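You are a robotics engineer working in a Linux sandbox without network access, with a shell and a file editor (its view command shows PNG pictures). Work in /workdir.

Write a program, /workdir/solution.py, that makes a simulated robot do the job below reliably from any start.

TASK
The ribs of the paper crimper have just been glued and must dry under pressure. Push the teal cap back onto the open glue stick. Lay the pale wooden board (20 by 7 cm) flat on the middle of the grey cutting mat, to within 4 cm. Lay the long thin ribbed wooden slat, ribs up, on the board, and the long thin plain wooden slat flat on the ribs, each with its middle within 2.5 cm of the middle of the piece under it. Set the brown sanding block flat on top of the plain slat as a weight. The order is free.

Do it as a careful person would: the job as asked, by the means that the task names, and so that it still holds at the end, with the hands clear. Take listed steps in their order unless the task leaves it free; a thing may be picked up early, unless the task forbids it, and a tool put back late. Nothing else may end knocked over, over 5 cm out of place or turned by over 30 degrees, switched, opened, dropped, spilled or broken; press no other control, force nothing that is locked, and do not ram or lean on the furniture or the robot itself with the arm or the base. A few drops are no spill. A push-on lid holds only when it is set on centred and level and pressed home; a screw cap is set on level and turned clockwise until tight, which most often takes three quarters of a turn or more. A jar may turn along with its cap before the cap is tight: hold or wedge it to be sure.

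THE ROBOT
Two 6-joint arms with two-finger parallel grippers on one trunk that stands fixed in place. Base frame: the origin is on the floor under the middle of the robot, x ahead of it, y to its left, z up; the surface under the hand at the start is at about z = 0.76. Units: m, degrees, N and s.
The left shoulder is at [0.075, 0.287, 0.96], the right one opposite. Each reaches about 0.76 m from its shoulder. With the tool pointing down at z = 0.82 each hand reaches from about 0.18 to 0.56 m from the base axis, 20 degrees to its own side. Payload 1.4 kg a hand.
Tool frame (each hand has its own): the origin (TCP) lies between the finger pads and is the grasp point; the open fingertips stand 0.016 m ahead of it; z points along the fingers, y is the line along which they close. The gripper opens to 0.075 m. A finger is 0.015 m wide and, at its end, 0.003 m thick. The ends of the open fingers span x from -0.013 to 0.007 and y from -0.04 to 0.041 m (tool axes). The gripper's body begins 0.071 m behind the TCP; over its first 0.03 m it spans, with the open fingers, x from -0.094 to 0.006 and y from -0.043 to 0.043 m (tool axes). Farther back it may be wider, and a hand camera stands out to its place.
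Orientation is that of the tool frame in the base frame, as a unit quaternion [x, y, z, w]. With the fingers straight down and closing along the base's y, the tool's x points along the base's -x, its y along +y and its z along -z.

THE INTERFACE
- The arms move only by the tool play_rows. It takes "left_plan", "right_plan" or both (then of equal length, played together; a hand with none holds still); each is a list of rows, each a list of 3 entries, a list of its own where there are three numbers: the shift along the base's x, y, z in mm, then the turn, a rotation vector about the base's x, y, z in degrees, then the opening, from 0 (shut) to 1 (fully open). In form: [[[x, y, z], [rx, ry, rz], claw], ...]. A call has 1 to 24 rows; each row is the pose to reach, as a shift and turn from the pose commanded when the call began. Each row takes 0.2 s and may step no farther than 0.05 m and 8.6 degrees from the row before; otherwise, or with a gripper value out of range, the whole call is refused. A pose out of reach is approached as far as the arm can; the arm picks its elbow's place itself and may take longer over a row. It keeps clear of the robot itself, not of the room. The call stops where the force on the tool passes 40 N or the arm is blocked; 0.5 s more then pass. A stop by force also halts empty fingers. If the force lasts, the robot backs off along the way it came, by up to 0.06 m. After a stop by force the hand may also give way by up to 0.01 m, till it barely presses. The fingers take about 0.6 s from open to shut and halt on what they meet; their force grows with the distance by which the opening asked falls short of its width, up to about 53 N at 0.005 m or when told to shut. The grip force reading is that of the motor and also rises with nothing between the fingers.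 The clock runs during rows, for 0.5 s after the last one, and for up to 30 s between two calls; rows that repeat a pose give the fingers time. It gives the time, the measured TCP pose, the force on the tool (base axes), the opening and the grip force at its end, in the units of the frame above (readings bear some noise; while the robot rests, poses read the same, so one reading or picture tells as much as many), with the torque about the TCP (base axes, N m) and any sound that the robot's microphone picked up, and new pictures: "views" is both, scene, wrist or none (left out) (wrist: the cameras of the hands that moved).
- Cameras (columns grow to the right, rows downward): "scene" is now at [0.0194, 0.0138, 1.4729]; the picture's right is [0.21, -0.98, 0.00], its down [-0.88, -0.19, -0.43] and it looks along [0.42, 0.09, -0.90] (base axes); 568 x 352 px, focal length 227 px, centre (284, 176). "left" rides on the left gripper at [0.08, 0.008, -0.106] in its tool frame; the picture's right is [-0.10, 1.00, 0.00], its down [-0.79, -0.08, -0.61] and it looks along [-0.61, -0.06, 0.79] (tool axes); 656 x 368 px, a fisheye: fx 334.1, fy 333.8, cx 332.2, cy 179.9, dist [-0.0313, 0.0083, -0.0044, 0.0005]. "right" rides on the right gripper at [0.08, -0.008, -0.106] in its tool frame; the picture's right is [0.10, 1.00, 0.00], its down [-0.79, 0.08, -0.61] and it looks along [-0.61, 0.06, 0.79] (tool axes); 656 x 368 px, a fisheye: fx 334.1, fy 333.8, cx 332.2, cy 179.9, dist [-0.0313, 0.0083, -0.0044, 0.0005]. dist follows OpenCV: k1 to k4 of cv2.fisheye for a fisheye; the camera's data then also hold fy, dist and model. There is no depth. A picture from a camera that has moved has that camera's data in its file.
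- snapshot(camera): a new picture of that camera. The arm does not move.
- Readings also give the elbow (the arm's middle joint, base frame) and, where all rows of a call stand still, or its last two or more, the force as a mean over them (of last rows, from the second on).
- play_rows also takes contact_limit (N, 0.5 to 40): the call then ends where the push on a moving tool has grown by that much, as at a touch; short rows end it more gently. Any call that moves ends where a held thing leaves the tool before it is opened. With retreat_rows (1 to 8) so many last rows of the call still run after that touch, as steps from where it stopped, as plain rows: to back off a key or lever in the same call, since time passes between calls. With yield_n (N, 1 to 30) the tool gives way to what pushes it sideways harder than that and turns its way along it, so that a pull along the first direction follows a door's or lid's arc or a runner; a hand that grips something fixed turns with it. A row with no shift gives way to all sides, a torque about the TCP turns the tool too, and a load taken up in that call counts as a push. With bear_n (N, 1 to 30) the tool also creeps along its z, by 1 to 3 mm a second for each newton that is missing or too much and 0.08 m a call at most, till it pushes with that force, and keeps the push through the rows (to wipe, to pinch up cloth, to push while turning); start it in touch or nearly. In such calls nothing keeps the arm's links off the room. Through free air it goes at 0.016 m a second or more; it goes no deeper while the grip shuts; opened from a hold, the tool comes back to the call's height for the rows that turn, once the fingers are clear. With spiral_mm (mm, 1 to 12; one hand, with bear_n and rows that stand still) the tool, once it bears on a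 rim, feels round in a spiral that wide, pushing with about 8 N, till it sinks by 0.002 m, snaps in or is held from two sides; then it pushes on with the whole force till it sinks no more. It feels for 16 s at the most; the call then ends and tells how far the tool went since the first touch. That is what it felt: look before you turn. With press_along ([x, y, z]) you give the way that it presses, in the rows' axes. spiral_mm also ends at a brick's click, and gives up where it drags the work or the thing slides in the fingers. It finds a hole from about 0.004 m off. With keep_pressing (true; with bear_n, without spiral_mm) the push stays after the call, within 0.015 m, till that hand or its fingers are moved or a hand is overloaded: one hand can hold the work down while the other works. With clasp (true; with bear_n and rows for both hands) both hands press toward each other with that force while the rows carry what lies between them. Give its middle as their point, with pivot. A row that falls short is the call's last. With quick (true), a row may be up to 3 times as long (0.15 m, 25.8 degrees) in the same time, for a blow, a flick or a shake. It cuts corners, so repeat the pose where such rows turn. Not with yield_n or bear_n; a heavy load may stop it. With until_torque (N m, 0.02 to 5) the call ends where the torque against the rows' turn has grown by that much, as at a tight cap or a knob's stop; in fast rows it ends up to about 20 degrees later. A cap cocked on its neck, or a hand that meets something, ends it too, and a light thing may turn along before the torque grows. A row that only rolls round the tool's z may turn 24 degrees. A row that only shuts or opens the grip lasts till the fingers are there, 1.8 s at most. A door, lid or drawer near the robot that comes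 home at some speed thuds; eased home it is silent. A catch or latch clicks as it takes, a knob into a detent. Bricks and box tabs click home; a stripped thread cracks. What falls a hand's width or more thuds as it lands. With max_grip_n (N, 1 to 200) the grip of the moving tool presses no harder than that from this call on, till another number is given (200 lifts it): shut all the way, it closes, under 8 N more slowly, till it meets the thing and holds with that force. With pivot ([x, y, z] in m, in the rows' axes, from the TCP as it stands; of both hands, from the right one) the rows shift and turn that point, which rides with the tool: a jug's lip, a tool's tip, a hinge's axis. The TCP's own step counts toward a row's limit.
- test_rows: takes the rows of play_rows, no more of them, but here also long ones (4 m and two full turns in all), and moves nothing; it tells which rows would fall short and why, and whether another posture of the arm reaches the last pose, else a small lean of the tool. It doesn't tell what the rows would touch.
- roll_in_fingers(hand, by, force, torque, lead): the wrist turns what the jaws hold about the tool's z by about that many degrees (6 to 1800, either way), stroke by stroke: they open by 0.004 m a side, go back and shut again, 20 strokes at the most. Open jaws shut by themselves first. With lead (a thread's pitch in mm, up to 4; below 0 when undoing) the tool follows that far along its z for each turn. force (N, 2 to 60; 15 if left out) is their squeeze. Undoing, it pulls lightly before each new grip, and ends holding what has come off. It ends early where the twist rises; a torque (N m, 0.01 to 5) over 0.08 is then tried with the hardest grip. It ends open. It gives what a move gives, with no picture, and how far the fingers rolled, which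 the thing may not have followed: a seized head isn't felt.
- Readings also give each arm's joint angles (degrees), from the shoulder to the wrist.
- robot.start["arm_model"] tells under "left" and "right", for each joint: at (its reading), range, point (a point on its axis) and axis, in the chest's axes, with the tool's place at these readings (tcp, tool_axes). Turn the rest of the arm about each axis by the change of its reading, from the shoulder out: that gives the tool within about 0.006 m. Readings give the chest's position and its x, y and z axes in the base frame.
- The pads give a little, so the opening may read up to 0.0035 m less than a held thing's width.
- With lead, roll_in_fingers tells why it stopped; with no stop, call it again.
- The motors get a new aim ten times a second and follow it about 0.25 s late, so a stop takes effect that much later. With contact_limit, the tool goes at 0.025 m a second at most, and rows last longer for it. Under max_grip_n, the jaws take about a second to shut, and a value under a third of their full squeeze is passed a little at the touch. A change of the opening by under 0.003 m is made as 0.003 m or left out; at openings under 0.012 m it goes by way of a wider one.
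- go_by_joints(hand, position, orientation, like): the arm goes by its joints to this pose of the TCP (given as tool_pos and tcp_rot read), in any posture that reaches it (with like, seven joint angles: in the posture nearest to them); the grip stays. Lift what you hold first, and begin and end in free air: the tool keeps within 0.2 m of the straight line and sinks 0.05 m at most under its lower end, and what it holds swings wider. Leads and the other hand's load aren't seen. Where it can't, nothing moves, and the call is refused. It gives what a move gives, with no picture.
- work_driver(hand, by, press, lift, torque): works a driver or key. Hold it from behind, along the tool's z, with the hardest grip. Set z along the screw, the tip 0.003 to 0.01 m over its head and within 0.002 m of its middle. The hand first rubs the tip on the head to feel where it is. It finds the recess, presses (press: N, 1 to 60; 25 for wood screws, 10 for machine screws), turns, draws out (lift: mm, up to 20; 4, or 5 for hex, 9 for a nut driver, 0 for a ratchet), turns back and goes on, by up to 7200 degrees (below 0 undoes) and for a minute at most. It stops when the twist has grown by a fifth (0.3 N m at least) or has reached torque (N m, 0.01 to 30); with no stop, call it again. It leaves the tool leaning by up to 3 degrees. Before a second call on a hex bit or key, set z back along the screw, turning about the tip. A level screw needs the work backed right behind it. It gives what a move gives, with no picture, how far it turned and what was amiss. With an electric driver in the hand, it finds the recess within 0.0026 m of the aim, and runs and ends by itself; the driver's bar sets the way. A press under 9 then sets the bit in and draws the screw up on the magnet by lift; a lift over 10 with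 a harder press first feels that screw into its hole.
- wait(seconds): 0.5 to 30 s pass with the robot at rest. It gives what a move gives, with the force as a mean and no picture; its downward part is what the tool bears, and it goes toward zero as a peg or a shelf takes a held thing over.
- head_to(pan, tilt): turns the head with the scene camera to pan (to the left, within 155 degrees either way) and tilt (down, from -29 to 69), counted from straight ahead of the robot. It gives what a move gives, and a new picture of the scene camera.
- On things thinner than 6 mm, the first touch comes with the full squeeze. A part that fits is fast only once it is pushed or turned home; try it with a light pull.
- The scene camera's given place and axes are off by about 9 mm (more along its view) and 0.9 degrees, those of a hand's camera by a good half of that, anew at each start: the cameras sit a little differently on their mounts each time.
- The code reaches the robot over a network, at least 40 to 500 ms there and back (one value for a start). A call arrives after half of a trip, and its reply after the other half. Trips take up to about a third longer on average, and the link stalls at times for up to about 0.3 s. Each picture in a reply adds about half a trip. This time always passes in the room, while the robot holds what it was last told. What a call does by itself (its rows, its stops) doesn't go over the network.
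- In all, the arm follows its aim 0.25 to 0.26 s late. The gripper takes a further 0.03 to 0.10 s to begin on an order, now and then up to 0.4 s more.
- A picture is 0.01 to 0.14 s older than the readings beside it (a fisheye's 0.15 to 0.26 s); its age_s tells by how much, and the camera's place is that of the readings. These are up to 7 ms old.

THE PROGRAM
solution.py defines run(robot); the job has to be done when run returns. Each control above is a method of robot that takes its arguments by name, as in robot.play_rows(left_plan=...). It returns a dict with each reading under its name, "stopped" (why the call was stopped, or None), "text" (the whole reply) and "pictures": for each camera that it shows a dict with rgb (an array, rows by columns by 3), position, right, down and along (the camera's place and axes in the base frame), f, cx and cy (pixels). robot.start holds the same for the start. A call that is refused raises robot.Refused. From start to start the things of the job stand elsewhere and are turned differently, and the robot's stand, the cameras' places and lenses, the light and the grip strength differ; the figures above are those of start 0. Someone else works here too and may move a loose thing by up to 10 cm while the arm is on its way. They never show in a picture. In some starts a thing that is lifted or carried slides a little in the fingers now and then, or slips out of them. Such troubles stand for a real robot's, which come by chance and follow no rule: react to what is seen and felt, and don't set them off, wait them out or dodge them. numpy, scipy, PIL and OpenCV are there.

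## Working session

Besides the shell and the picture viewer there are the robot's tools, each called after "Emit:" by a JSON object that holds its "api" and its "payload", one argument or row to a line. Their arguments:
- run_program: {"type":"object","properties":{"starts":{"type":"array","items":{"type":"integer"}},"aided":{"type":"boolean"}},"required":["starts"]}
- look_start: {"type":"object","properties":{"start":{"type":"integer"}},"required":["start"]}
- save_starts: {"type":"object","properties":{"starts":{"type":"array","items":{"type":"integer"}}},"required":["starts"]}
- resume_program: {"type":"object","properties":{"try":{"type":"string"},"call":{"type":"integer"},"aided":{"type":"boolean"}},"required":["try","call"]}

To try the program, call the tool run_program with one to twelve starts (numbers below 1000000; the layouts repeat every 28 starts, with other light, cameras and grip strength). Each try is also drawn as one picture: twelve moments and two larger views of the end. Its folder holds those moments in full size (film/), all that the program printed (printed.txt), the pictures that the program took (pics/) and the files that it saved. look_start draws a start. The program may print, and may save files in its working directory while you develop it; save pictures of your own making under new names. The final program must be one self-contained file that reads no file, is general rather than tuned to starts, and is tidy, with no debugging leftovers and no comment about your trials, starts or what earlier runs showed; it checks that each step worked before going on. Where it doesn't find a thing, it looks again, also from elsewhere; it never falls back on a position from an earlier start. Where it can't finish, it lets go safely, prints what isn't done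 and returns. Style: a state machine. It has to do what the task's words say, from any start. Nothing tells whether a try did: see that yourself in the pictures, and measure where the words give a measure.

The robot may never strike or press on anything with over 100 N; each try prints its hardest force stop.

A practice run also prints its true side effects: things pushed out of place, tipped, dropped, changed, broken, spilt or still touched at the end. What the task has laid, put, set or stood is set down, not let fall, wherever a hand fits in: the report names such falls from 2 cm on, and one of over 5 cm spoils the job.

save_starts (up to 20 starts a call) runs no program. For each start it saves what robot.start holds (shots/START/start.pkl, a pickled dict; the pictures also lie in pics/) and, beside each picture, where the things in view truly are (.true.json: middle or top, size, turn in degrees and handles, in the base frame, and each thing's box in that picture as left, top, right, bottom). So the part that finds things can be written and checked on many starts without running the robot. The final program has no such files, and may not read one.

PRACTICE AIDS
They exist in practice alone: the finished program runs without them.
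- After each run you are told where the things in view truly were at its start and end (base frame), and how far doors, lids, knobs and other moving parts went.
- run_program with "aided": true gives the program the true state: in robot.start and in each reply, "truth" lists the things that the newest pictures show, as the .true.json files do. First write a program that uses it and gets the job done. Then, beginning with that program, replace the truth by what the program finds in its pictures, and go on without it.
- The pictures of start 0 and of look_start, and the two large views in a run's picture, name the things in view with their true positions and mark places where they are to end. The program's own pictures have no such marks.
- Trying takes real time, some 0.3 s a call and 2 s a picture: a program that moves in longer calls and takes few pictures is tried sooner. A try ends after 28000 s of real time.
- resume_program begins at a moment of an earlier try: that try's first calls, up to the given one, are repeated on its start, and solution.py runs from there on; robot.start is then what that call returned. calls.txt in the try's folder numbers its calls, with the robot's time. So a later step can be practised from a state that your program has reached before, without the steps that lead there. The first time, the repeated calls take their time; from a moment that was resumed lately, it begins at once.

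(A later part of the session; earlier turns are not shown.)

```bash
cd /workdir && cat src/e_planning.py src/f_motion.py
```

```text
# ---------------------------------------------------------------- planning

HOVER = 0.04
SAFE_HEIGHT = 0.875
CARRY_GAP = 0.022
CAP_TILT = 15
TILTS = (0, 8, 14, 20, 25, 30, 35, 40, 45)
PAD_MIDDLE = np.array([-0.001, 0, 0.01])
TIP_CORNERS = np.array([[7.1, 1.7, 12.9], [5.0, 0, 15.7], [-6.4, 0, 16.1]]) / 1000
TIP_SKIN = 0.0014
BOARD_TOLERANCE = 0.036
STICK_LEEWAY = 0.037
DETOUR_COST = 6.0
CLIMB_COST = 2.5


class Trouble(Exception):
    """A step did not work."""


@dataclass
class Body:
    """Points in the tool's frame, each with the room that it needs."""

    points: np.ndarray
    margins: np.ndarray

    @staticmethod
    def of_hand(opening):
        z = np.array([16, 8, 0, -10, -20, -32, -45, -58, -70])
        back, thick = np.interp(-z, (-16, 23, 70), (-7, -36, -72)), np.interp(-z, (-16, 14, 58), (3, 7, 24))
        finger = np.concatenate([np.stack([7 + k * (back - 7), thick, z], 1) for k in (0, 0.5, 1)]) / 1000
        fingers = np.r_[on_finger(finger, 1, opening), on_finger(finger, -1, opening)]
        housing = combinations(np.linspace(-0.094, 0.01, 5), np.linspace(-0.046, 0.046, 5), (-0.071, -0.105))
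        camera = np.array([[0.05, 0, -0.125], [0.086, 0, -0.113]])
        return Body(np.r_[fingers, housing, camera],
                    np.r_[0.0055 - 0.08 * fingers[:, 2], np.full(len(housing), 0.014), 0.03, 0.032])

    def carrying(self, thing, held):
        return Body(np.r_[self.points, held.apply(thing.cloud)], np.r_[self.margins, np.full(len(thing.cloud), 0.01)])


def tips_below(axes, opening):
    """How far the fingertips reach under the TCP."""
    tips = np.r_[on_finger(TIP_CORNERS, 1, opening), on_finger(TIP_CORNERS, -1, opening)]
    return TIP_SKIN - (axes[..., 2, :] @ tips.T).min(-1)


def ways_to_hold(thing, leaning):
    """Tool poses in the thing's frame, and how awkward each is."""
    reach = max(thing.length / 2 - (0.013 if thing.width < 0.03 else 0.035), 0)
    offsets = np.linspace(-reach, reach, 1 + 2 * round(reach / 0.015))
    yaws = np.arange(-180, 180, 15) if thing.round else (0, 180)
    steepest = np.degrees(np.arcsin(min((thing.height - 0.003) / thing.width, 0.33))) if leaning else 0
    yaw, tilt, lean, offset = combinations(yaws, TILTS, np.unique(steepest * np.linspace(-1, 1, 7)), offsets).T
    axes = tool_axes(yaw, tilt, lean)
    places = offset[:, None] * X - axes @ PAD_MIDDLE
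    places[:, 2] = np.where(lean == 0, thing.tips_at, 0.001) + tips_below(axes, thing.opening)
    droop = offset / (0.08 if thing.width < 0.03 else 0.2 * thing.length)
    return Pose(places, axes), droop ** 2 + ((tilt - 14) / 20) ** 2 + (lean / 8) ** 2


def rate(arm, tools, body, obstacles):
    """Cost of coming down to each tool pose; infinite where the arm or the hand doesn't get there."""
    spare = np.minimum(arm.joints_for(tools)[1], arm.joints_for(tools.shifted(HOVER * Z))[1])
    cost = np.full(spare.shape, np.inf)
    within = spare > 2
    points = tools[within].apply(body.points)
    room = np.full(points.shape[:-1], 1.0)
    for obstacle in [*obstacles, arm.platform()]:
        room = np.minimum(room, np.maximum(obstacle.gap(points), points[..., 2] - obstacle.top))
    room = (room - body.margins).min(-1)
    cost[within] = np.where(room > 0, (4 / spare[within]) ** 2 + 2 * np.maximum(1 - room / 0.012, 0), np.inf)
    return cost


def in_the_way(thing, others):
    return [other for other in others if other.name != thing.name and other.top > thing.bottom + 0.0025]


@dataclass
class Transfer:
    """Which arm takes which thing how, and where it puts it."""

    arm: Arm
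    thing: Thing
    grasp: Pose
    target: Pose
    cost: float


class Picks:
    """The ways in which the arms can take a thing where it lies; with no pose, anywhere."""

    def __init__(self, arms, thing, others, leaning=False):
        self.thing, self.hand = thing, Body.of_hand(thing.opening)
        grasps, awkward = ways_to_hold(thing, leaning)
        self.options = []
        for arm in arms:
            cost = awkward
            if thing.pose is not None:
                cost = cost + rate(arm, thing.pose @ grasps, self.hand, in_the_way(thing, others))
            if np.isfinite(cost).any():
                self.options.append((arm, grasps[np.isfinite(cost)], cost[np.isfinite(cost)]))

    def to(self, target, others):
        """The transfers to the target, cheapest first."""
        placed = self.thing.at(target)
        obstacles = in_the_way(placed, others)
        if any(placed.gap_to(obstacle) < 0.01 for obstacle in obstacles):
            return []
        transfers = []
        for (arm, grasps, cost), flip in itertools.product(self.options, (0,) if placed.round else (0, 180)):
            pose = target.turned(Z, flip)
            cost = cost + rate(arm, pose @ grasps, self.hand, obstacles)
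            transfers += [Transfer(arm, self.thing, grasps[k], pose, cost[k]) for k in np.argsort(cost)[:3] if cost[k] < np.inf]
        return sorted(transfers, key=lambda transfer: transfer.cost)

    def cost_to(self, target, others):
        return min((transfer.cost for transfer in self.to(target, others)), default=np.inf)


def capping_transfers(arms, cap, stick, others):
    """Transfers of the cap to its seat; the cap's own turn is free."""
    picks, transfers = Picks(arms, cap, others), []
    seats = Pose(stick.pose.p + SEAT * Z, turn(Z, np.arange(-180, 180, 15)))
    for arm, grasps, costs in picks.options:
        for k in np.argsort(costs)[:60]:
            tools = seats @ grasps[k]
            tipped = seats @ tipped_cap(grasps[k], CAP_TILT) @ grasps[k]
            cost = costs[k] + sum(rate(arm, poses, picks.hand, []) for poses in (tools, tools.shifted(-0.05 * Z), tipped))
            cost += (wrap(tool_angles(grasps[k].R)[0] + seats.yaw - bearing(stick.pose.p - arm.base)) / 25) ** 2
            if cost.min() < np.inf:
                transfers.append(Transfer(arm, cap, grasps[k], seats[cost.argmin()], cost.min()))
    return sorted(transfers, key=lambda transfer: transfer.cost)


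def tipped_cap(grasp, degrees):
    """The cap's own turn about the middle of its rim when the hand is tilted farther."""
    return Pose(np.zeros(3), turn(grasp.R[:, 1], -degrees))


def stack_on(board_pose):
    """The four pieces as they are to lie."""
    bottoms = np.cumsum([0] + [thing.height for thing in STACK])
    return [thing.at(board_pose.shifted(bottom * Z)) for thing, bottom in zip(STACK, bottoms)]


def lane(board_pose):
    """The room that the stack needs."""
    return replace(BOARD, length=RIBBED.length + 0.01, width=BOARD.width + 0.03, pose=board_pose)


def stick_spots(mat, stick, home, board, loose):
    """Where the glue stick might stand while the stack is built, with the cost of taking it there and home."""
    along, across = board.R[:, 0], board.R[:, 1] * np.sign((home - board.p) @ board.R[:, 1])
    spots = [(0.0, stick)]
    shifts = [(1, STICK_LEEWAY * across)] + [(2, 0.12 * across + ahead * along) for ahead in (0, -0.07, 0.07)]
    for transfers, shift in shifts:
        standing = stick.at(Pose(home + shift, stick.pose.R))
        if on_mat(mat, standing.pose.p, 0.015) and all(standing.gap_to(thing) > 0.01 for thing in loose):
            spots.append((transfers * DETOUR_COST, standing))
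    room_at_home = lane(board).gap(home + STICK_LEEWAY * across) > 0.005
    return spots[:3] if room_at_home else []


def plan_layout(arms, mat, scene, level, stick_home):
    """Where the board is to lie and where the glue stick is to stand, so that all that is left can be stacked."""
    stick = scene[STICK.name]
    boards = [(0.0, scene[BOARD.name].pose, level)] if level else []
    if level < 2:
        shifts = [np.zeros(3), *(radius * heading(angle) for radius in (0.014, 0.026) for angle in range(0, 360, 45))]
        boards += [(DETOUR_COST * level + (norm(shift) / 0.022) ** 2 + (yaw / 60) ** 2, Pose(mat.p + shift, turn(Z, yaw)), 0)
                   for shift in shifts for yaw in range(-90, 90, 10)]
    layouts = []
    for cost, board, done in boards:
        cost += DETOUR_COST / 2 * sum(lane(board).gap_to(scene[thing.name]) < 0 for thing in STACK[max(done, 1):])
        layouts += [(cost + more, board, done, standing)
                    for more, standing in stick_spots(mat, stick, stick_home, board, [scene[thing.name] for thing in STACK])]
    direct = [Picks(arms, scene[thing.name], [stick]) for thing in STACK]
    regrasped = [Picks(arms, thing, []) for thing in STACK]
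    least = [min([DETOUR_COST] + [cost.min() for _, _, cost in picks.options]) for picks in direct]
    rated, bound = [], np.inf
    for cost, board, done, standing in sorted(layouts, key=lambda layout: layout[0]):
        cost, obstacle, moves = cost + sum(least[done:]), [replace(standing, length=0.031, width=0.031)], []
        for k, placed in list(enumerate(stack_on(board)))[done:]:
            if cost < bound:
                transfers = direct[k].to(placed.pose, obstacle)
                step = transfers[0].cost if transfers else np.inf
                if step > DETOUR_COST + least[k]:
                    step = min(step, DETOUR_COST + least[k] + regrasped[k].cost_to(placed.pose, obstacle))
                cost += step - least[k]
                moves += transfers[:1]
        if cost < bound:
            rated.append((cost, board, standing, moves))
            bound = min(bound, cost + CLIMB_COST)
    best, best_cost = None, np.inf
    for cost, board, standing, moves in sorted(rated, key=lambda layout: layout[0])[:30]:
        for move in moves:
            if cost < best_cost and climbs(move, standing, mat):
                cost += CLIMB_COST
        if cost < best_cost:
            best, best_cost = (board, standing), cost
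    if best is None:
        raise Trouble("there is no way to build the stack")
    return best


def climbs(transfer, stick, mat):
    """Whether the thing would have to be carried over the glue stick."""
    way, cost = carrying_route(transfer, transfer.thing.pose @ transfer.grasp, transfer.target @ transfer.grasp, [stick], mat)
    return cost == np.inf or (way @ transfer.grasp.inverse()).p[:, 2].max() > MAT_TOP + 0.07


def homing_transfers(arms, stick, home, others):
    """Transfers that take the glue stick back to where it stood, or as near as there is room."""
    picks, transfers = Picks(arms, stick, others), []
    for radius, angle in [(0, 0), *combinations((0.02, STICK_LEEWAY), range(0, 360, 30))]:
        target = Pose(home + radius * heading(angle), stick.pose.R)
        transfers += [replace(transfer, cost=transfer.cost + radius / 0.03) for transfer in picks.to(target, others)[:1]]
    return sorted(transfers, key=lambda transfer: transfer.cost)


def parking_transfers(arms, mat, thing, others, board):
    """Transfers to free spots on the mat from which the thing can go onto the stack later."""
    final = next(placed for placed in stack_on(board) if placed.name == thing.name)
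    stick = [other for other in others if other.name == STICK.name]
    picks = Picks(arms, thing, others, leaning=True)
    spots = []
    for x, y, yaw in combinations(*(np.arange(0.04 - half, half - 0.03, 0.03) for half in MAT_HALF), range(0, 180, 15)):
        spot = mat @ level_pose(x, y, 0, yaw)
        spots.append((apart(spot, thing.pose) / 0.15 + abs(wrap(spot.yaw - thing.pose.yaw, 180)) / 90, thing.at(spot)))
    neighbours = [other for other in others if other.name != thing.name] + ([] if thing.name == BOARD.name else [lane(board)])
    transfers, tried = [], 0
    for effort, parked in sorted(spots, key=lambda spot: spot[0]):
        overhang = (abs(mat.inverse().apply(parked.pose.apply(parked.corners))[:, :2]) - MAT_HALF).max()
        if overhang > thing.length / 8 or any(parked.gap_to(other) < 0.02 for other in neighbours):
            continue
        there = picks.to(parked.pose, others)
        onward = Picks(arms, parked, others).cost_to(final.pose, stick) if there else np.inf
        transfers += [replace(transfer, cost=transfer.cost + effort + min(onward, 50)) for transfer in there[:1]]
        tried += 1 if onward == np.inf else 8
        if tried > 400:
            break
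    return sorted(transfers, key=lambda transfer: transfer.cost)


def route(arm, start, goal, body, obstacles, floor, mat):
    """A low, short and free way between two tool poses, by one point between; with its cost.

    The poses begin and end straight over `start` and `goal`, as high as is needed there.
    """
    first, last = (np.r_[pose.p, tool_angles(pose.R)] for pose in (start, goal))
    for end in (first, last):
        swing = bearing(end[:3] - arm.base)
        end[3] = swing + wrap(end[3] - swing)
    asides = [np.zeros(3), *(radius * heading(angle) for radius in (0.06, 0.12, 0.19) for angle in range(0, 360, 45))]
    vias = (first + last) / 2 + np.array([[*aside, yaw, tilt, 0] for aside in asides
                                          for yaw, tilt in ((0, 0), (25, 0), (-25, 0), (50, 0), (-50, 0), (0, 12))])[:, None]
    u = np.linspace(0, 1, 16)[:, None]
    ways = np.concatenate([first + u * (vias - first), vias + u[1:] * (last - vias)], 1)
    poses = Pose(ways[..., :3], tool_axes(*np.moveaxis(ways[..., 3:], -1, 0)))
    points = poses.apply(body.points)
    travel = np.cumsum(norm(np.diff(points, axis=1, prepend=points[:, :1])).max(-1), 1)
    margins = body.margins + np.minimum(0.3 * np.minimum(travel, travel[:, -1:] - travel), 0.012)[..., None]
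    needed = np.full(margins.shape, floor)
    for obstacle in [*obstacles, arm.platform()]:
        over = obstacle.top + np.maximum(CARRY_GAP, body.margins)
        needed = np.where(obstacle.gap(points) < margins, np.maximum(needed, over), needed)
    heights = poses.p[..., 2] + np.maximum(needed - points[..., 2], 0).max(-1)
    ramps = 1.5 * np.maximum(abs(travel[:, :, None] - travel[:, None]) - 0.015, 0)
    heights = (heights[:, None] - ramps).max(-1)
    heights = np.minimum(np.maximum.accumulate(heights, 1), np.maximum.accumulate(heights[:, ::-1], 1)[:, ::-1])
    poses = Pose(np.dstack([poses.p[..., :2], heights]), poses.R)
    off_mat = np.maximum(abs(mat.inverse().apply(points)[..., :2]) - MAT_HALF, 0).max((2, 3)).mean(1)
    costs = 30 * (heights - ways[..., 2]).max(1) + 3 * travel[:, -1] + 10 * off_mat
    spare = arm.joints_for(poses)[1]
    costs[spare.min(1) < min(0.5, arm.joints_for(start)[1] - 0.5)] = np.inf
    return poses[costs.argmin()], costs.min()


def carrying_route(transfer, start, goal, others, mat):
    body = Body.of_hand(transfer.thing.width).carrying(transfer.thing, transfer.grasp.inverse())
    obstacles = [other for other in others if other.name != transfer.thing.name]
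    return route(transfer.arm, start, goal, body, obstacles, MAT_TOP + CARRY_GAP, mat)


def easiest(transfers, others, mat):
    """The transfer that is best with its way counted in; None if none has a way."""
    best, best_cost = None, np.inf
    for k, transfer in enumerate(transfers[:16]):
        if best is None or (k < 6 and transfer.cost < best_cost - 2):
            start, goal = transfer.thing.pose @ transfer.grasp, transfer.target @ transfer.grasp
            cost = transfer.cost + carrying_route(transfer, start, goal, others, mat)[1]
            if cost < best_cost:
                best, best_cost = transfer, cost
    return best


def viewpoint(arm, point, yaw):
    """A pose high over all things from which the hand's camera sees the point well."""
    swing = wrap(bearing(point - arm.base) - yaw)
    turned, tilt, distance = combinations((0, 0.5, 1), range(0, 41, 5), np.arange(0.24, 0.5, 0.02)).T
    axes = tool_axes(yaw + turned * swing, tilt)
    sight = arm.mount.R @ turn(X, 13) @ Z
    poses = Pose(point - rotate(axes, arm.mount.p + distance[:, None] * sight), axes)
    fits = (arm.joints_for(poses)[1] > 4) & (poses.p[:, 2] > SAFE_HEIGHT + 0.02)
    if not fits.any():
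        raise Trouble(f"the {arm.name} hand can't look there")
    return poses[np.where(fits, distance / 0.04 + tilt / 20 + turned * abs(swing) / 30, np.inf).argmin()]


def seated_grasp(thing, tool, planned):
    """The tool's pose in the thing's frame once the shut pads have squared and centred the thing."""
    measured = thing.pose.inverse() @ tool
    yaw, _, lean = tool_angles(planned.R)
    axes = tool_axes(yaw, tool_angles(measured.R)[1], lean)
    across = heading(yaw + 90)
    return Pose(measured.p - across * (across @ (measured.p + axes @ PAD_MIDDLE)), axes)


def displacement(before, after):
    """How far the ends of a thing have moved."""
    turned = 0 if before.round else abs(wrap(before.pose.yaw - after.pose.yaw, 180))
    return norm(before.pose.p - after.pose.p) + np.radians(turned) * before.length / 2


def stacked(scene, mat):
    """How many pieces lie as they should, from the board up."""
    if BOARD.name not in scene or apart(scene[BOARD.name].pose, mat) > BOARD_TOLERANCE or scene[BOARD.name].bottom > MAT_TOP + 0.001:
        return 0
    for level, (aside, askew) in enumerate(((0.012, 10), (0.005, 2.5), (0.0065, 15)), 1):
        if STACK[level].name not in scene:
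            return level
        offset = place_on(scene, level).inverse() @ scene[STACK[level].name].pose
        if (abs(offset.p) > (0.016, aside, 0.001)).any() or abs(wrap(offset.yaw, 180)) > askew:
            return level
    return len(STACK)


def place_on(scene, level):
    """Where the piece of this level belongs, on the pieces as they lie."""
    under = scene[STACK[level - 1].name]
    place = under.pose.shifted(under.height * Z)
    if STACK[level] is BLOCK:
        across = place.R[:, 1]
        place = place.shifted(0.6 * across * (across @ (scene[RIBBED.name].pose.p - place.p)))
    return place


# ---------------------------------------------------------------- moving

FAST, CAREFUL, SLOW = 0.022, 0.012, 0.003
PARKED = {"left": Pose(np.array([0.22, 0.44, 1.0]), tool_axes(30, 10)),
          "right": Pose(np.array([0.25, -0.34, 1.02]), tool_axes(-5, 10))}


class Driver:
    """Moves the arms, keeping track of what each was last told."""

    def __init__(self, robot, arms):
        self.robot, self.arms = robot, arms
        self.heard = ""

    def read(self, reply):
        for arm in self.arms:
            arm.read(reply)
        self.heard += str(reply.get("heard") or "")

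    def play(self, arm, aims, **options):
        steps = arm.forward(np.array(aims)).minus(arm.forward(arm.aim))
        rows = [[(1000 * step[:3]).tolist(), step[3:].tolist(), float(arm.claw)] for step in steps]
        reply = self.robot.play_rows(**{f"{arm.name}_plan": rows}, views="none", **options)
        self.read(reply)
        arm.aim = aims[-1]
        if reply["stopped"] or "out of reach" in reply["text"]:
            arm.aim = arm.joints
            raise Trouble(f"the {arm.name} arm was stopped: {reply['stopped'] or 'out of reach'}")

    def settle(self):
        """Waits till the arms are at rest, since pictures are older than the readings."""
        for _ in range(4):
            before = [arm.joints for arm in self.arms]
            self.read(self.robot.wait(seconds=0.5))
            if all(abs(arm.joints - joints).max() < 0.3 for arm, joints in zip(self.arms, before)):
                break

    def follow(self, arm, poses, pace):
        """Goes through stacked tool poses at `pace` m a row, easing in and out and leading the joints' friction."""
        path = np.vstack([arm.joints, arm.joints_for(poses)[0]])
        tools = arm.forward(path)
        steps = tools[1:].minus(tools[:-1])
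        turns = np.maximum(norm(steps[:, 3:]), 0.7 * abs(np.diff(path, axis=0)).max(1))
        marks = np.r_[0, np.cumsum(np.maximum(norm(steps[:, :3]) / pace, turns / min(3.8, 800 * pace)))]
        calls = int(marks[-1] // 22) + 1
        u = np.linspace(0, 1, max(3, int(marks[-1] / calls) + 2))[1:]
        for call in range(calls):
            times = marks[-1] * (call + u - 0.6 * np.sin(2 * np.pi * u) / (2 * np.pi)) / calls
            aims, lead, before = [], arm.aim - arm.joints, arm.joints
            for joints in np.stack([np.interp(times, marks, column) for column in path.T], 1):
                lead, before = np.clip(lead + 5 * (joints - before), -JOINT_LAG, JOINT_LAG), joints
                aims.append(joints + lead)
            self.play(arm, aims + aims[-1:])

    def line(self, arm, goal, pace):
        start = arm.pose
        self.follow(arm, start.nudged(np.linspace(0, 1, 13)[1:, None] * goal.minus(start)), pace)

    def push(self, arm, shift):
        """Shifts the aim, wherever the tool gets to."""
        aim = arm.inverse(arm.forward(arm.aim).shifted(shift))
        self.play(arm, [(arm.aim + aim) / 2, aim, aim])

    def press(self, arm, pose, more):
        """Presses straight down by some newtons more, and keeps the tool over the pose."""
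        tool, points, axes = arm.chain(arm.joints)
        give = np.degrees(np.cross(axes, tool.p - points) @ (-more * Z) / JOINT_STIFFNESS)
        drift = arm.joints - arm.joints_for(pose.shifted((arm.pose.p[2] - pose.p[2]) * Z))[0]
        aim = arm.aim + give - 0.6 * drift
        self.play(arm, [(arm.aim + aim) / 2, aim, aim])

    def relax(self, arm):
        """Takes back a push."""
        aim = arm.joints + np.clip(arm.aim - arm.joints, -JOINT_LAG, JOINT_LAG)
        self.play(arm, [arm.aim + (aim - arm.aim) * u for u in (0.3, 0.6, 1, 1)])

    def touch_down(self, arm, goal, deepest):
        """Lowers the hand to the goal and on, till it is held up; gives how far over the goal that is."""
        depth = 0.003
        self.line(arm, goal.shifted(-depth * Z), SLOW)
        while arm.pose.p[2] - goal.p[2] + depth < 0.002:
            if depth > deepest:
                raise Trouble("the hand finds nothing to rest on")
            self.push(arm, -0.002 * Z)
            depth += 0.002
        return arm.pose.p[2] - goal.p[2]

    def grip(self, arm, opening, squeeze=None):
        arm.claw = min(opening / FULL_OPENING, 1.0)
        self.play(arm, [arm.aim] * 3, **({"max_grip_n": squeeze} if squeeze else {}))
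```

```bash
cd /workdir && cat src/g_0finding.py; for f in dev/lib.py dev/tracer.py dev/truth_sight.py dev/replay.py mk_truth.sh dev/show.py dev/plan_all.sh dev/t_plan.py; do echo "#### $f"; cat $f; done
```

```text
# ---------------------------------------------------------------- finding things

STICK_FOOT, RIB_PITCH = 0.0155, 0.0065
HUES = (WOOD, RIBS, CORK, TEAL, PURPLE)
ROUNDING = {CORK: 0.004, TEAL: 0.0006, PURPLE: 0.001}
LABEL = Thing("label", 0.025, 0.025, SEAT - STICK_FOOT, TEAL, pose=level_pose(0, 0, STICK_FOOT, 0))
GLUE = Thing("glue", 0.0176, 0.0176, TIP - NECK, PURPLE, pose=level_pose(0, 0, NECK, 0))
RIB = Thing("rib", 0.248, 0.0028, 0.001, RIBS)


def coloured_parts(thing):
    """The parts of a thing that have one hue, in its own frame."""
    if thing.hue is RIBS:
        return [RIB.at(level_pose(0, k * RIB_PITCH, 0.003, 0)) for k in (-1, 0, 1)]
    if thing.hue is PURPLE:
        return [LABEL, GLUE]
    if thing.name == STICK.name:
        return [replace(LABEL, height=thing.height - STICK_FOOT)]
    return [thing.at(level_pose(0, 0, 0, 0))]


def outline(thing, eye):
    """Marks on the edges that show from the eye, in the thing's frame: points, tangents, weights, hues."""
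    marks = []
    for part in coloured_parts(thing):
        rounding = ROUNDING.get(part.hue, 0.0)
        corners = part.pose.apply(part.corners * [*(1 - rounding / part.half), 0] + rounding * Z)
        sides, up = np.roll(corners, -1, 0) - corners, (part.height - 2 * rounding) * Z
        facing = (np.cross(sides, Z) * (eye - corners)).sum(1) > 0
        edges = []
        for corner, side, faces, faced in zip(corners, sides, facing, np.roll(facing, 1)):
            between_ribs = part.hue is RIBS and side[0] != 0 and abs(corner[1]) < RIB_PITCH
            if faces and part.height > 0.004:
                edges.append((corner, side, 0.45 if part.hue is WOOD else 1))
            if part.hue in (WOOD, RIBS) or not (faces or part is LABEL):
                edges.append((corner + up, side, 0.45 if between_ribs else 1))
            if faces != faced and part.height > 0.015:
                edges.append((corner + up * faces, -up if faces else up, 1))
        for start, edge, weight in edges:
            count = max(1, round(norm(edge) / (0.008 if norm(edge) > 0.15 else 0.004)))
            points = start + edge * (np.arange(count)[:, None] + 0.5) / count
            points += rounding * unit(np.cross(points - eye, edge))
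            marks += [(point, unit(edge), weight, HUES.index(part.hue)) for point in points]
    return tuple(np.array(column) for column in zip(*marks))


def in_plain_view(view, points, others):
    """Which points show, and not from so far and low that nothing can be made out."""
    eye = view.pose.p
    plain = view.shows(view.project(points)) & (norm(points - eye) < 0.17 + 1.4 * (eye[2] - MAT_TOP))
    plain[plain] = ~covered(eye, points[plain], others, 0.003)
    return plain


def edge_response(view, scan, hue):
    """How well each place on the scan lines fits an edge with this hue on its inner side."""
    if hue is RIBS:
        return np.sqrt(np.maximum(-scan.rise(scan.read(view.red)), 0) / 0.018)
    likeness = scan.read(view.likeness(hue))
    outside = 0 if hue is WOOD else scan.at(likeness, 4)
    gate = np.clip((scan.at(likeness, -4) - outside) / 0.3, 0, 1)
    contrasts = scan.read(view.contrasts)
    level = np.percentile(contrasts[..., 0], 75, axis=1, keepdims=True) + 30
    return np.sqrt(gate * norm(scan.rise(contrasts)) / level / 0.06)


def fit_thing(view, thing, pose_at, spreads, others):
    """Fits a thing's outline; pose_at gives its pose for a state whose numbers have these spreads."""
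    eye = view.pose.p

    def marks_at(x, radius):
        pose = pose_at(x)
        local, tangents, weights, hues = outline(thing, pose.inverse().apply(eye))
        points, tangents = pose.apply(local), tangents @ pose.R.T
        _, normals, scale = image_normals(view, points, tangents, unit(np.cross(points - eye, tangents)))
        blends_in = covered(eye, 2 * points - eye, [other for other in others if other.hue is thing.hue is WOOD], 0.002)
        usable = in_plain_view(view, points, others) & ((weights > 0.5) | (scale > 0.8))
        weights = np.where(blends_in, 0.45, weights)

        def respond(scan):
            return sum((hues[usable, None] == k) * edge_response(view, scan, HUES[k]) for k in np.unique(hues[usable]))

        return Marks(lambda y: view.project(pose_at(y).apply(local[usable])), normals[usable], respond, weights[usable])

    return fit_edges(view, marks_at, np.diag(np.square(spreads)), 1e-2 * np.array(spreads))


def slid(thing, x):
    """A lying thing's pose after a shift along and across itself and a turn."""
    return thing.pose @ level_pose(x[0], x[1], 0, x[2])


def fit_lying(view, thing, others, spread=0.004):
    if thing.hue is RIBS and view.grain(thing.pose.p) > 0.0026:
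        thing = replace(thing, hue=WOOD)
    turn_spread = 1e-3 if thing.round else np.degrees(spread / (thing.length / 2))
    return fit_thing(view, thing, lambda x: slid(thing, x), (spread * (2 if thing.slat else 1), spread, turn_spread), others)


def fit_held(view, thing, tool, grasp, others):
    """The tool's pose in the frame of the thing that it holds, which may have slid or swung between the pads."""
    pads = tool.apply(PAD_MIDDLE)
    ahead = unit(np.cross(tool.R[:, 1], Z))
    frame = Pose(pads, np.array([ahead, tool.R[:, 1], np.cross(ahead, tool.R[:, 1])]).T)
    held = frame.inverse() @ tool @ grasp.inverse()

    def pose_at(x):
        return frame @ Pose(x[:3], from_rotvec([0, x[3], x[4]])) @ held

    firm, loose = (fit_thing(view, thing, pose_at, (along, 0.0006, down, swing, 0.5), others)
                   for along, down, swing in ((0.0012, 0.0008, 0.6), (0.003, 0.007, 3.0)))
    fit = loose if loose.agreeing > 1.1 * firm.agreeing + 3 else firm
    return pose_at(fit.x).inverse() @ tool if fit.share > 0.5 else grasp


def has_its_hue(view, thing, others):
    """Whether what shows of a flat thing's top has the right colour; the ribs make a slat browner."""
    points = thing.pose.apply(combinations(np.linspace(-0.75, 0.75, 21), np.linspace(-0.5, 0.5, 5), [1]) * [*thing.half, thing.height])
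    pixels = view.project(points[in_plain_view(view, points, others)])
    if thing.round or len(pixels) < 15:
        return True
    if not thing.slat:
        return view.sample(view.likeness(thing.hue), pixels).mean() > 0.5
    brown = view.sample(view.red - 0.2 * (view.blue - WOOD[2]), pixels).mean()
    return (brown > np.interp(view.grain(thing.pose.p), (0.0015, 0.003), (0.045, 0.02))) == (thing.hue is RIBS)


def stands_out(colours, size):
    """How clearly each pixel differs from its surroundings; a lamp's glare on the table does not."""
    around = cv2.medianBlur(colours.astype(np.uint8), size).astype(np.float32)
    return np.clip(norm(colours - around) / (norm(around) + 30) / 0.05, 0, 1)


def candidates(view, guess, reach, turns, others, step=0.003):
    """The likeliest places of a thing at the guess's height, within reach and so many degrees of it."""
    half = guess.length / 2 + 0.018
    layers = [(part.hue, part.bottom + part.height * share) for part in coloured_parts(guess) for share in (0.3, 0.6, 0.9)]
    margins = np.array([half, min(half, guess.width / 2 + 0.018 + half * np.sin(np.radians(turns)))])
    evidence = 0
    for hue, height in layers if guess.round else [(guess.hue, 0.7 * guess.height)]:
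        points = plane_grid(guess.pose.shifted(height * Z), *(reach + margins), step)
        pixels = view.project(points)
        likeness = view.sample(view.likeness(hue), pixels)
        if guess.slat:
            likeness *= stands_out(view.sample(view.rgb, pixels), 1 + 2 * round(1.5 * guess.width / step))
        evidence = evidence + (likeness - np.float32(0.3)) * in_plain_view(view, points, others)
    if evidence.max() < 0.15:
        return []
    scores, yaws = [], [0] if guess.round else np.arange(-turns, turns, np.degrees(0.008 / half))
    spots = plane_grid(level_pose(0, 0, 0, 0), *margins, step)
    for yaw in yaws:
        gap = guess.at(level_pose(0, 0, 0, yaw)).gap(spots)
        inside, around = gap < -(0.005 if guess.round else 0.002), (gap > 0.004) & (gap < 0.016)
        template = inside / inside.sum() - (0.3 if guess.round else 0.7) * around / around.sum()
        scores.append(cv2.matchTemplate(evidence, template.astype(np.float32), cv2.TM_CCORR))
    scores, turned = np.max(scores, 0), np.argmax(scores, 0)
    rows, columns = np.array(template.shape) // 2
    places, found = points[rows:-rows, columns:-columns], []
    while len(found) < 4 and scores.max() > 0.15:
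        best = np.unravel_index(scores.argmax(), scores.shape)
        found.append(guess.at(level_pose(*places[best][:2], guess.bottom, guess.pose.yaw + yaws[turned[best]])))
        scores[replace(found[-1], length=guess.length * (2 if guess.slat else 1)).gap(places) < 0.008] = -np.inf
    return found


#### dev/lib.py
import sys,json,pickle,time,glob
exec(''.join(open(f).read() for f in sorted(glob.glob('/workdir/src/[a-g]_*.py'))))
np.set_printoptions(precision=3,suppress=True,linewidth=200)
NAMES={'scrap board':BOARD,'three-rib crimper slat':RIBBED,'spare slat':PLAIN,'sanding block':BLOCK,'glue stick':STICK,'glue stick cap':CAP}
def log(run): return pickle.load(open(f'/workdir/runs/{run}/log.pkl','rb'))
def pic(e):
    p=dict(e['pic']); p['rgb']=cv2.imdecode(np.frombuffer(p['rgb'],np.uint8),1); return p
def view(e):
    v=View(pic(e))
    if 'pose' in e: v.pose=Pose(*e['pose'])
    return v
def true_mat(e):
    t=e['T']['cutting mat']; return level_pose(*t['centre'][:2],MAT_TOP,t['yaw'])
def true_scene(e):
    out={}
    for n,th in NAMES.items():
        if n in e['T']:
            t=e['T'][n]; z=t['centre'][2]-(.089 if th is STICK else th.height)/2
            out[th.name]=th.at(level_pose(*t['centre'][:2],z,t['yaw']))
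    return out
def dots(im,px,col,sc):
    for p in px.reshape(-1,2):
        if np.all(abs(p)<3000): cv2.circle(im,tuple(int(round(c)) for c in (p+.5)*sc*4-2),3,col,-1,cv2.LINE_AA,2)
def big(e,sc): return cv2.resize(pic(e)['rgb'],None,fx=sc,fy=sc,interpolation=cv2.INTER_CUBIC)
def save(ims,cols,path='/tmp/m.png'):
    h=max(i.shape[0] for i in ims); w=max(i.shape[1] for i in ims)
    ims=[cv2.copyMakeBorder(i,0,h-i.shape[0],0,w-i.shape[1],0) for i in ims]
    while len(ims)%cols: ims.append(ims[0]*0)
    cv2.imwrite(path,np.vstack([np.hstack(ims[i:i+cols]) for i in range(0,len(ims),cols)])[...,::-1])
#### dev/tracer.py

def _wrap_states():
    for st in State:
        n=st.name.lower()
        if hasattr(Job,n):
            def w(self,f=getattr(Job,n),n=n):
                STATE[0]=n; t0=time.time()
                try: r=f(self)
                except Exception as e: say('!!',n,repr(e)); raise
                if n=='decide' and r is State.APPROACH:
                    t=self.transfer; a=tool_angles(t.grasp.R)
                    say(f'== {t.thing.name} {t.arm.name} tilt {a[1]:.0f} lean {a[2]:.0f} off {t.grasp.p[0]*np.cos(np.radians(a[0]))*1e3:.0f} cost {t.cost:.1f}',t.thing.pose.p,'%.0f'%t.thing.pose.yaw,'->',t.target.p,'%.0f'%t.target.yaw,'%.0fs'%(time.time()-t0))
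                if n=='release' and hasattr(self.sight,'T') and self.sight.T:
                    t=self.transfer; k=next(k for k,v in NAMES.items() if v.name==t.thing.name); u=self.sight.T[k]
                    say('   placed',((np.array(u['centre'])-t.target.apply([0,0,t.thing.height/2]))@t.target.R*1e3).round(1),'dyaw %.1f'%wrap(u['yaw']-t.target.yaw,180),'tilt',u['tilt'])
                return r
            setattr(Job,n,w)
    f0=Driver.touch_down
    def td(self,arm,goal,deepest):
        r=f0(self,arm,goal,deepest); say('   touch',((arm.pose.p-goal.p)@turn(Z,tool_angles(goal.R)[0])*1e3).round(1),'aim depth %.1f'%((arm.true_pose(arm.aim).p[2]-goal.p[2])*1e3),'F',arm.force); return r
    Driver.touch_down=td
    f2=Driver.press
    def pr(self,arm,pose,more):
        f2(self,arm,pose,more); say('   press',((arm.pose.p-pose.p)@turn(Z,tool_angles(pose.R)[0])*1e3).round(1),(arm.aim-arm.joints).round(1)[1:4],'F',arm.force)
    Driver.press=pr
    f1=Driver.read
    def rd(self,reply):
        f1(self,reply)
        if reply.get('heard') or reply.get('stopped'): say('   HEARD/STOP',reply.get('heard'),reply.get('stopped'),reply['time_s'],[a.force for a in self.arms],[a.opening for a in self.arms])
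    Driver.read=rd
_wrap_states()
def run(robot):
    try: Job(robot).run()
    finally: pickle.dump(LOG,open('log.pkl','wb'))
#### dev/truth_sight.py
import pickle,time
np.set_printoptions(precision=3,suppress=True,linewidth=200)
NAMES={'scrap board':BOARD,'three-rib crimper slat':RIBBED,'spare slat':PLAIN,'sanding block':BLOCK,'glue stick':STICK,'glue stick cap':CAP}
OUT=open('out.txt','w'); LOG=[]
def say(*a): print(*a,file=OUT,flush=True)
class Sight:
    def __init__(s,robot,arms):
        s.robot,s.arms=robot,arms; s.scene={}; s.capped=False; s.T={}; s.truth(robot.start)
        t=s.T['cutting mat']; s.mat=level_pose(*t['centre'][:2],MAT_TOP,t['yaw']); s.update()
        for a in arms: s.calibrate(a,robot.start,True,'start')
    def truth(s,r): s.T.update({t['name']:t for t in r.get('truth',[]) if 'centre' in t and 'size' in t})
    def update(s,skip=None):
        for n,th in NAMES.items():
            if n not in s.T or th.name==skip or (th is CAP and s.capped): continue
            t=s.T[n]; z=t['centre'][2]-(.089 if th is STICK else th.height)/2
            levels=np.array([.76,.762]+([.774] if th is RIBBED else [.779] if th is PLAIN else [.782] if th is BLOCK else [])); k=abs(levels-z).argmin()
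            z=levels[k] if abs(levels[k]-z)<.0025 else z
            yaw=t['yaw']
            if th.name in s.scene: old=s.scene[th.name].pose.yaw; yaw=old if th.round else old+wrap(yaw-old,180)
            s.scene[th.name]=th.at(level_pose(*t['centre'][:2],z,yaw))
    def calibrate(s,a,r,empty,tag,held=None):
        v=View(r['pictures'][a.name]); p0=a.pose
        if empty and a.finger_fits<4: a.fit_fingers(v)
        a.hide_hand(v); things=[t for t in s.scene.values() if not held or t.name!=held[0].name]+([held[0].at(a.pose@held[1].inverse())] if held else [])
        f=a.learn(v,s.mat,things)
        pic=dict(r['pictures'][a.name]); pic['rgb']=cv2.imencode('.png',np.asarray(pic['rgb'],np.uint8))[1].tobytes()
        c=a.camera_in_tool()
        LOG.append(dict(tag=tag,cam=a.name,pic=pic,truth=r.get('truth'),T=dict(s.T),pose=(v.pose.p,v.pose.R),tool=(a.pose.p,a.pose.R),mount=(c.p,c.R),opening=a.opening,joints=a.joints,capped=s.capped,held=held and (held[0].name,held[1].p,held[1].R),fit=(f.agreeing,f.expected)))
        say('   look',len(LOG)-1,a.name[0],tag,f.agreeing,'/',f.expected,'jump',(a.pose.minus(p0)*[1e3,1e3,1e3,1,1,1]).round(1))
    def survey(s):
        r=s.robot.head_to(pan=0,tilt=58); s.truth(r); s.update()
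        pic=dict(r['pictures']['scene']); pic['rgb']=cv2.imencode('.png',np.asarray(pic['rgb'],np.uint8))[1].tobytes()
        LOG.append(dict(tag='survey',cam='scene',pic=pic,truth=r.get('truth'),T=dict(s.T),capped=s.capped,joints=[a.joints for a in s.arms]))
    def worth_a_look(s,arm):
        return [s.mat.apply([-arm.side*.12*np.sign(s.mat.R[1,0]*-1),0,0])]
    def missing(s): return [t.name for t in THINGS if t.name not in s.scene and not(t is CAP and s.capped)]
    def look(s,a):
        r=s.robot.snapshot(camera=a.name); s.truth(r); s.update(); s.calibrate(a,r,True,STATE[0])
    def look_in_hand(s,a,thing,grasp):
        r=s.robot.snapshot(camera=a.name); s.truth(r); s.update(thing.name); s.calibrate(a,r,False,STATE[0],(thing,grasp))
        n=next(k for k,v in NAMES.items() if v.name==thing.name); t=s.T[n]; e=a.pose@grasp.inverse()
        d=(np.array(t['centre'])-e.apply([0,0,(.089 if n=='glue stick' else thing.height)/2]))@e.R
        say('     in hand',thing.name,'true-believed',(d*1e3).round(1),'dyaw %.1f'%wrap(t['yaw']-e.yaw,180),'tilt',t['tilt'],'op',a.opening)
        return grasp
    def note_capped(s): s.capped=True; s.scene.pop('cap')
    def note_placed(s,thing): s.scene[thing.name]=thing
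STATE=['']
#### dev/replay.py
# replay.py run [verbose] : feeds logged pictures to Sight, compares with the truth in the mat's frame
exec(open('/workdir/dev/lib.py').read())
run=sys.argv[1]; L=log(run); V=len(sys.argv)>2
st=pickle.load(open(f'/workdir/shots/{int(run.split("start")[1])%28}/start.pkl','rb'))
arms={n:Arm(n,st) for n in('left','right')}
class D:
    def settle(s): pass
    def snapshot(s,camera): return {'pictures':{camera:pic(e)}}
    def head_to(s,**k): return {'pictures':{'scene':pic(e)}}
d=D(); d.robot=d; S=Sight(d); HEAD_POSES=HEAD_POSES[:1]; R=[]; held=None; t0=time.time()
import os
DBG=os.environ.get('DBG','').split(':'); ims=[]
_of=Sighting.of
def of(view,guess,others):
    r=_of(view,guess,others); trust=int(not ims or ims[-1][0]!=k)
    if len(DBG)>1 and guess.name.startswith(DBG[0]) and str(k) in DBG[1].split(','):
        dd=rel(T[guess.name],e).pose.inverse(); print('      ',k,'trust',trust,'guess',((dd@guess.pose).p*1e3).round(),'fit',((dd@r.thing.pose).p*1e3).round(),'%.1f'%wrap((dd@r.thing.pose).yaw,180),r.fit.agreeing,r.fit.expected,'sup %.2f'%r.support,'pin',r.clear,'hue',has_its_hue(view,r.thing,others),'grain %.4f'%view.grain(guess.pose.p))
        if not ims or ims[-1][0]!=k: ims.append((k,big(e,1.5)))
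        p=r.thing.pose; dots(ims[-1][1],view.project(p.apply(outline(guess,p.inverse().apply(view.pose.p))[0])),(255,0,0) if trust>.5 else (0,0,255),1.5)
        save([i for _,i in ims],min(2,len(ims)),os.environ.get('OUTP','/tmp/m.png'))
    return r
Sighting.of=staticmethod(of)
def rel(t,e):  # true thing in the believed frame
    return t.at(S.mat@level_pose(0,0,0,round((true_mat(e).yaw-S.mat.yaw)/180)*180)@true_mat(e).inverse()@t.pose)
for k,e in enumerate(L[:int(sys.argv[3]) if len(sys.argv)>3 else 70]):
    if k<2: continue
    T=true_scene(e); note=''
    if e['capped'] and not S.capped: S.note_capped(); held=None
    if e['cam']=='scene':
        S.survey()
        if k==2: flip=level_pose(0,0,0,round((true_mat(e).yaw-S.mat.yaw)/180)*180); note=f'mat off {(S.mat.p-true_mat(e).p)*1e3} {wrap(S.mat.yaw-true_mat(e).yaw,180):.1f}'
    else:
        a=arms[e['cam']]; a._forget(np.exp(-np.linalg.norm(e['joints']-a.joints)/25)); a.joints=e['joints']; a.opening=e['opening']
        if e['held']:
            th=KINDS[e['held'][0]]
            if held is None: held=(th,Pose(*e['held'][1:]))
            g0=Pose(*e['held'][1:]); g=S.look_in_hand(a,*held); held=(th,g); c=[0,0,(.089 if th is STICK else th.height)/2]; t=rel(T[th.name],e)
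            tc=t.pose.p+c; ax=turn(Z,tool_angles(a.pose.R)[0])
            E=[np.r_[(tc-(a.pose@x.inverse()).apply(c))@ax*1e3,0 if th.round else wrap(t.pose.yaw-(a.pose@x.inverse()).yaw,180)] for x in (g0,g)]
            pit=np.degrees(np.arccos(min(1,(g0.R.T@g.R)[2,2]))); pit=np.degrees(np.arccos(min(1,(g0.R@g.R.T)[2,2])))
            R.append(dict(run=run,k=k,name=th.name,kind='held',err0=E[0],err=E[1],pit=pit)); note=f'held {th.name[:6]} {E[0].round(1)} -> {E[1].round(1)} pitch {pit:.1f}'
        else:
            if held:
                t=rel(T[held[0].name],e); z=np.array([.76,.762,.774,.779,.782]); S.note_placed(t.at(level_pose(*t.pose.p[:2]+[.001,.001],z[abs(z-t.bottom+1e-5).argmin()],t.pose.yaw))); held=None
            S.look(a)
    errs=[]
    for n,t in S.scene.items():
        if held and n==held[0].name: continue
        u=rel(T[n],e); dd=u.pose.inverse()@t.pose; er=np.r_[dd.p*1e3,0 if t.round else wrap(dd.yaw,180)]
        nxt=L[k+1] if k+1<len(L) else {}; pre=not e.get('held') and nxt.get('held') and nxt['held'][0]==n
        R.append(dict(run=run,k=k,pre=pre,name=n,kind='lying',err=er,tag=e['tag'],dist=0 if e['cam']=='scene' else norm(a.pose.p-t.pose.p)))
        if (abs(er)>([5,3,3.5,1.5] if pre or t.bottom>.77 else [15,8,3.5,4])).any(): errs.append(f'{n[:6]}{er.round(0)}')
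    if V or errs or S.missing() or k==2: print(run[2:].replace('start',''),k,e['cam'][0],e['tag'][:5],note if V or k==2 else '',*errs,S.missing() or '')
print(run,'%.0fs'%(time.time()-t0))
pickle.dump(R,open(f'/tmp/rep_{run}.pkl','wb'))
#### mk_truth.sh
cd /workdir; cat src/[a-f]_*.py dev/truth_sight.py src/h_job.py dev/tracer.py > solution.py; python3 -m pyflakes solution.py 2>/dev/null | head; python3 -m py_compile solution.py
#### dev/show.py
import sys,pickle,cv2,numpy as np
# show.py cols scale crop(x0,y0,x1,y1|-) run:idx,idx ...
cols=int(sys.argv[1]); sc=float(sys.argv[2]); ims=[]
for spec in sys.argv[4:]:
  run,idx=spec.split(':'); L=pickle.load(open(f'/workdir/runs/{run}/log.pkl','rb'))
  for k in idx.split(','):
    e=L[int(k)]; im=cv2.imdecode(np.frombuffer(e['pic']['rgb'],np.uint8),1)
    big=np.zeros((368,656,3),np.uint8); big[:im.shape[0],:im.shape[1]]=im; im=big
    if sys.argv[3]!='-': x0,y0,x1,y1=map(int,sys.argv[3].split(',')); im=im[y0:y1,x0:x1]
    im=cv2.resize(im,None,fx=sc,fy=sc,interpolation=cv2.INTER_CUBIC if sc>1 else cv2.INTER_AREA); cv2.putText(im,f'{run[9:]}:{k} {e["tag"]}',(4,14),0,.5,(255,0,0),1); ims.append(im)
while len(ims)%cols: ims.append(ims[0]*0)
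cv2.imwrite('/tmp/m.png',np.vstack([np.hstack(ims[i:i+cols]) for i in range(0,len(ims),cols)])[...,::-1])
#### dev/plan_all.sh
cd /workdir; (OMP_NUM_THREADS=1 python3 dev/t_plan.py $(seq 0 2 27) > /tmp/p0.txt & OMP_NUM_THREADS=1 python3 dev/t_plan.py $(seq 1 2 27) > /tmp/p1.txt; wait); sort -n /tmp/p0.txt /tmp/p1.txt | sed 's/ l-\?0 / /g; s/cap:[^|]*| //; s/ribbed :/R:/g; s/plain s:/P:/g; s/sanding:/S:/g; s/board:/B:/g; s/ c[0-9.]*//g'
#### dev/t_plan.py
import sys,json,pickle,time,glob
exec(''.join(open(f).read() for f in sorted(glob.glob('/workdir/src/[a-f]_*.py'))))
np.set_printoptions(precision=3,suppress=True,linewidth=200)
NAMES={'scrap board':BOARD,'three-rib crimper slat':RIBBED,'spare slat':PLAIN,'sanding block':BLOCK,'glue stick':STICK,'glue stick cap':CAP}
def load(s):
    st=pickle.load(open(f'/workdir/shots/{s}/start.pkl','rb')); T={}
    for c in ['scene','left','right']:
        for t in json.load(open(f'/workdir/shots/{s}/pics/000_{c}.true.json'))['things']:
            if 'centre' in t and 'size' in t: T[t['name']]=t
    mat=level_pose(*T['cutting mat']['centre'][:2],MAT_TOP,T['cutting mat']['yaw'])
    scene={th.name:th.at(level_pose(*T[n]['centre'][:2],T[n]['foot_top_z'][0],T[n]['yaw'])) for n,th in NAMES.items()}
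    return st,mat,scene
def desc(t):
    a=tool_angles(t.grasp.R); off=t.grasp.p[0]*np.cos(np.radians(a[0]))
    return f'{t.thing.name[:7]}:{t.arm.name[0]} t{a[1]:.0f} l{a[2]:.0f} o{off*1e3:.0f} c{t.cost:.1f}'
def carry(t,scene,mat):
    r,c=carrying_route(t,t.thing.pose@t.grasp,t.target@t.grasp,scene.values(),mat)
    return ' h%.0f'%(((r@t.grasp.inverse()).p[:,2].max()-MAT_TOP)*1e3)
if __name__=='__main__':
  for s in map(int,sys.argv[1:] or range(28)):
    st,mat,scene=load(s); arms=[Arm(n,st) for n in('left','right')]; t0=time.time(); out=[]
    ts=capping_transfers(arms,scene['cap'],scene['glue stick'],list(scene.values())); t=easiest(ts,scene.values(),mat); out.append(desc(t) if t else 'CAPFAIL'); scene.pop('cap')
    home=scene['glue stick'].pose.p
    board,stick=plan_layout(arms,mat,scene,0,home); out.append(f'[yaw {board.yaw:.0f} off {apart(board,mat)*1e3:.0f} {time.time()-t0:.0f}s]')
    def do(ts,tag=''):
        t=easiest(ts,scene.values(),mat)
        if not t: out.append('FAIL'+tag+str(len(ts))); return
        out.append(tag+desc(t)+carry(t,scene,mat)); scene[t.thing.name]=t.thing.at(t.target)
    if stick is not scene['glue stick']: do(Picks(arms,scene['glue stick'],scene.values()).to(stick.pose,scene.values()),'*')
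    for th in STACK[:0:-1]:
        if lane(board).gap_to(scene[th.name])<0: do(parking_transfers(arms,mat,scene[th.name],list(scene.values()),board),'*park ')
    for placed in stack_on(board):
        ts=Picks(arms,scene[placed.name],scene.values()).to(placed.pose,scene.values())
        if not ts:
            do(parking_transfers(arms,mat,scene[placed.name],list(scene.values()),board),'*stage ')
            ts=Picks(arms,scene[placed.name],scene.values()).to(placed.pose,scene.values())
        do(ts)
    print(s,' | '.join(out),f'{time.time()-t0:.0f}s',flush=True)
```

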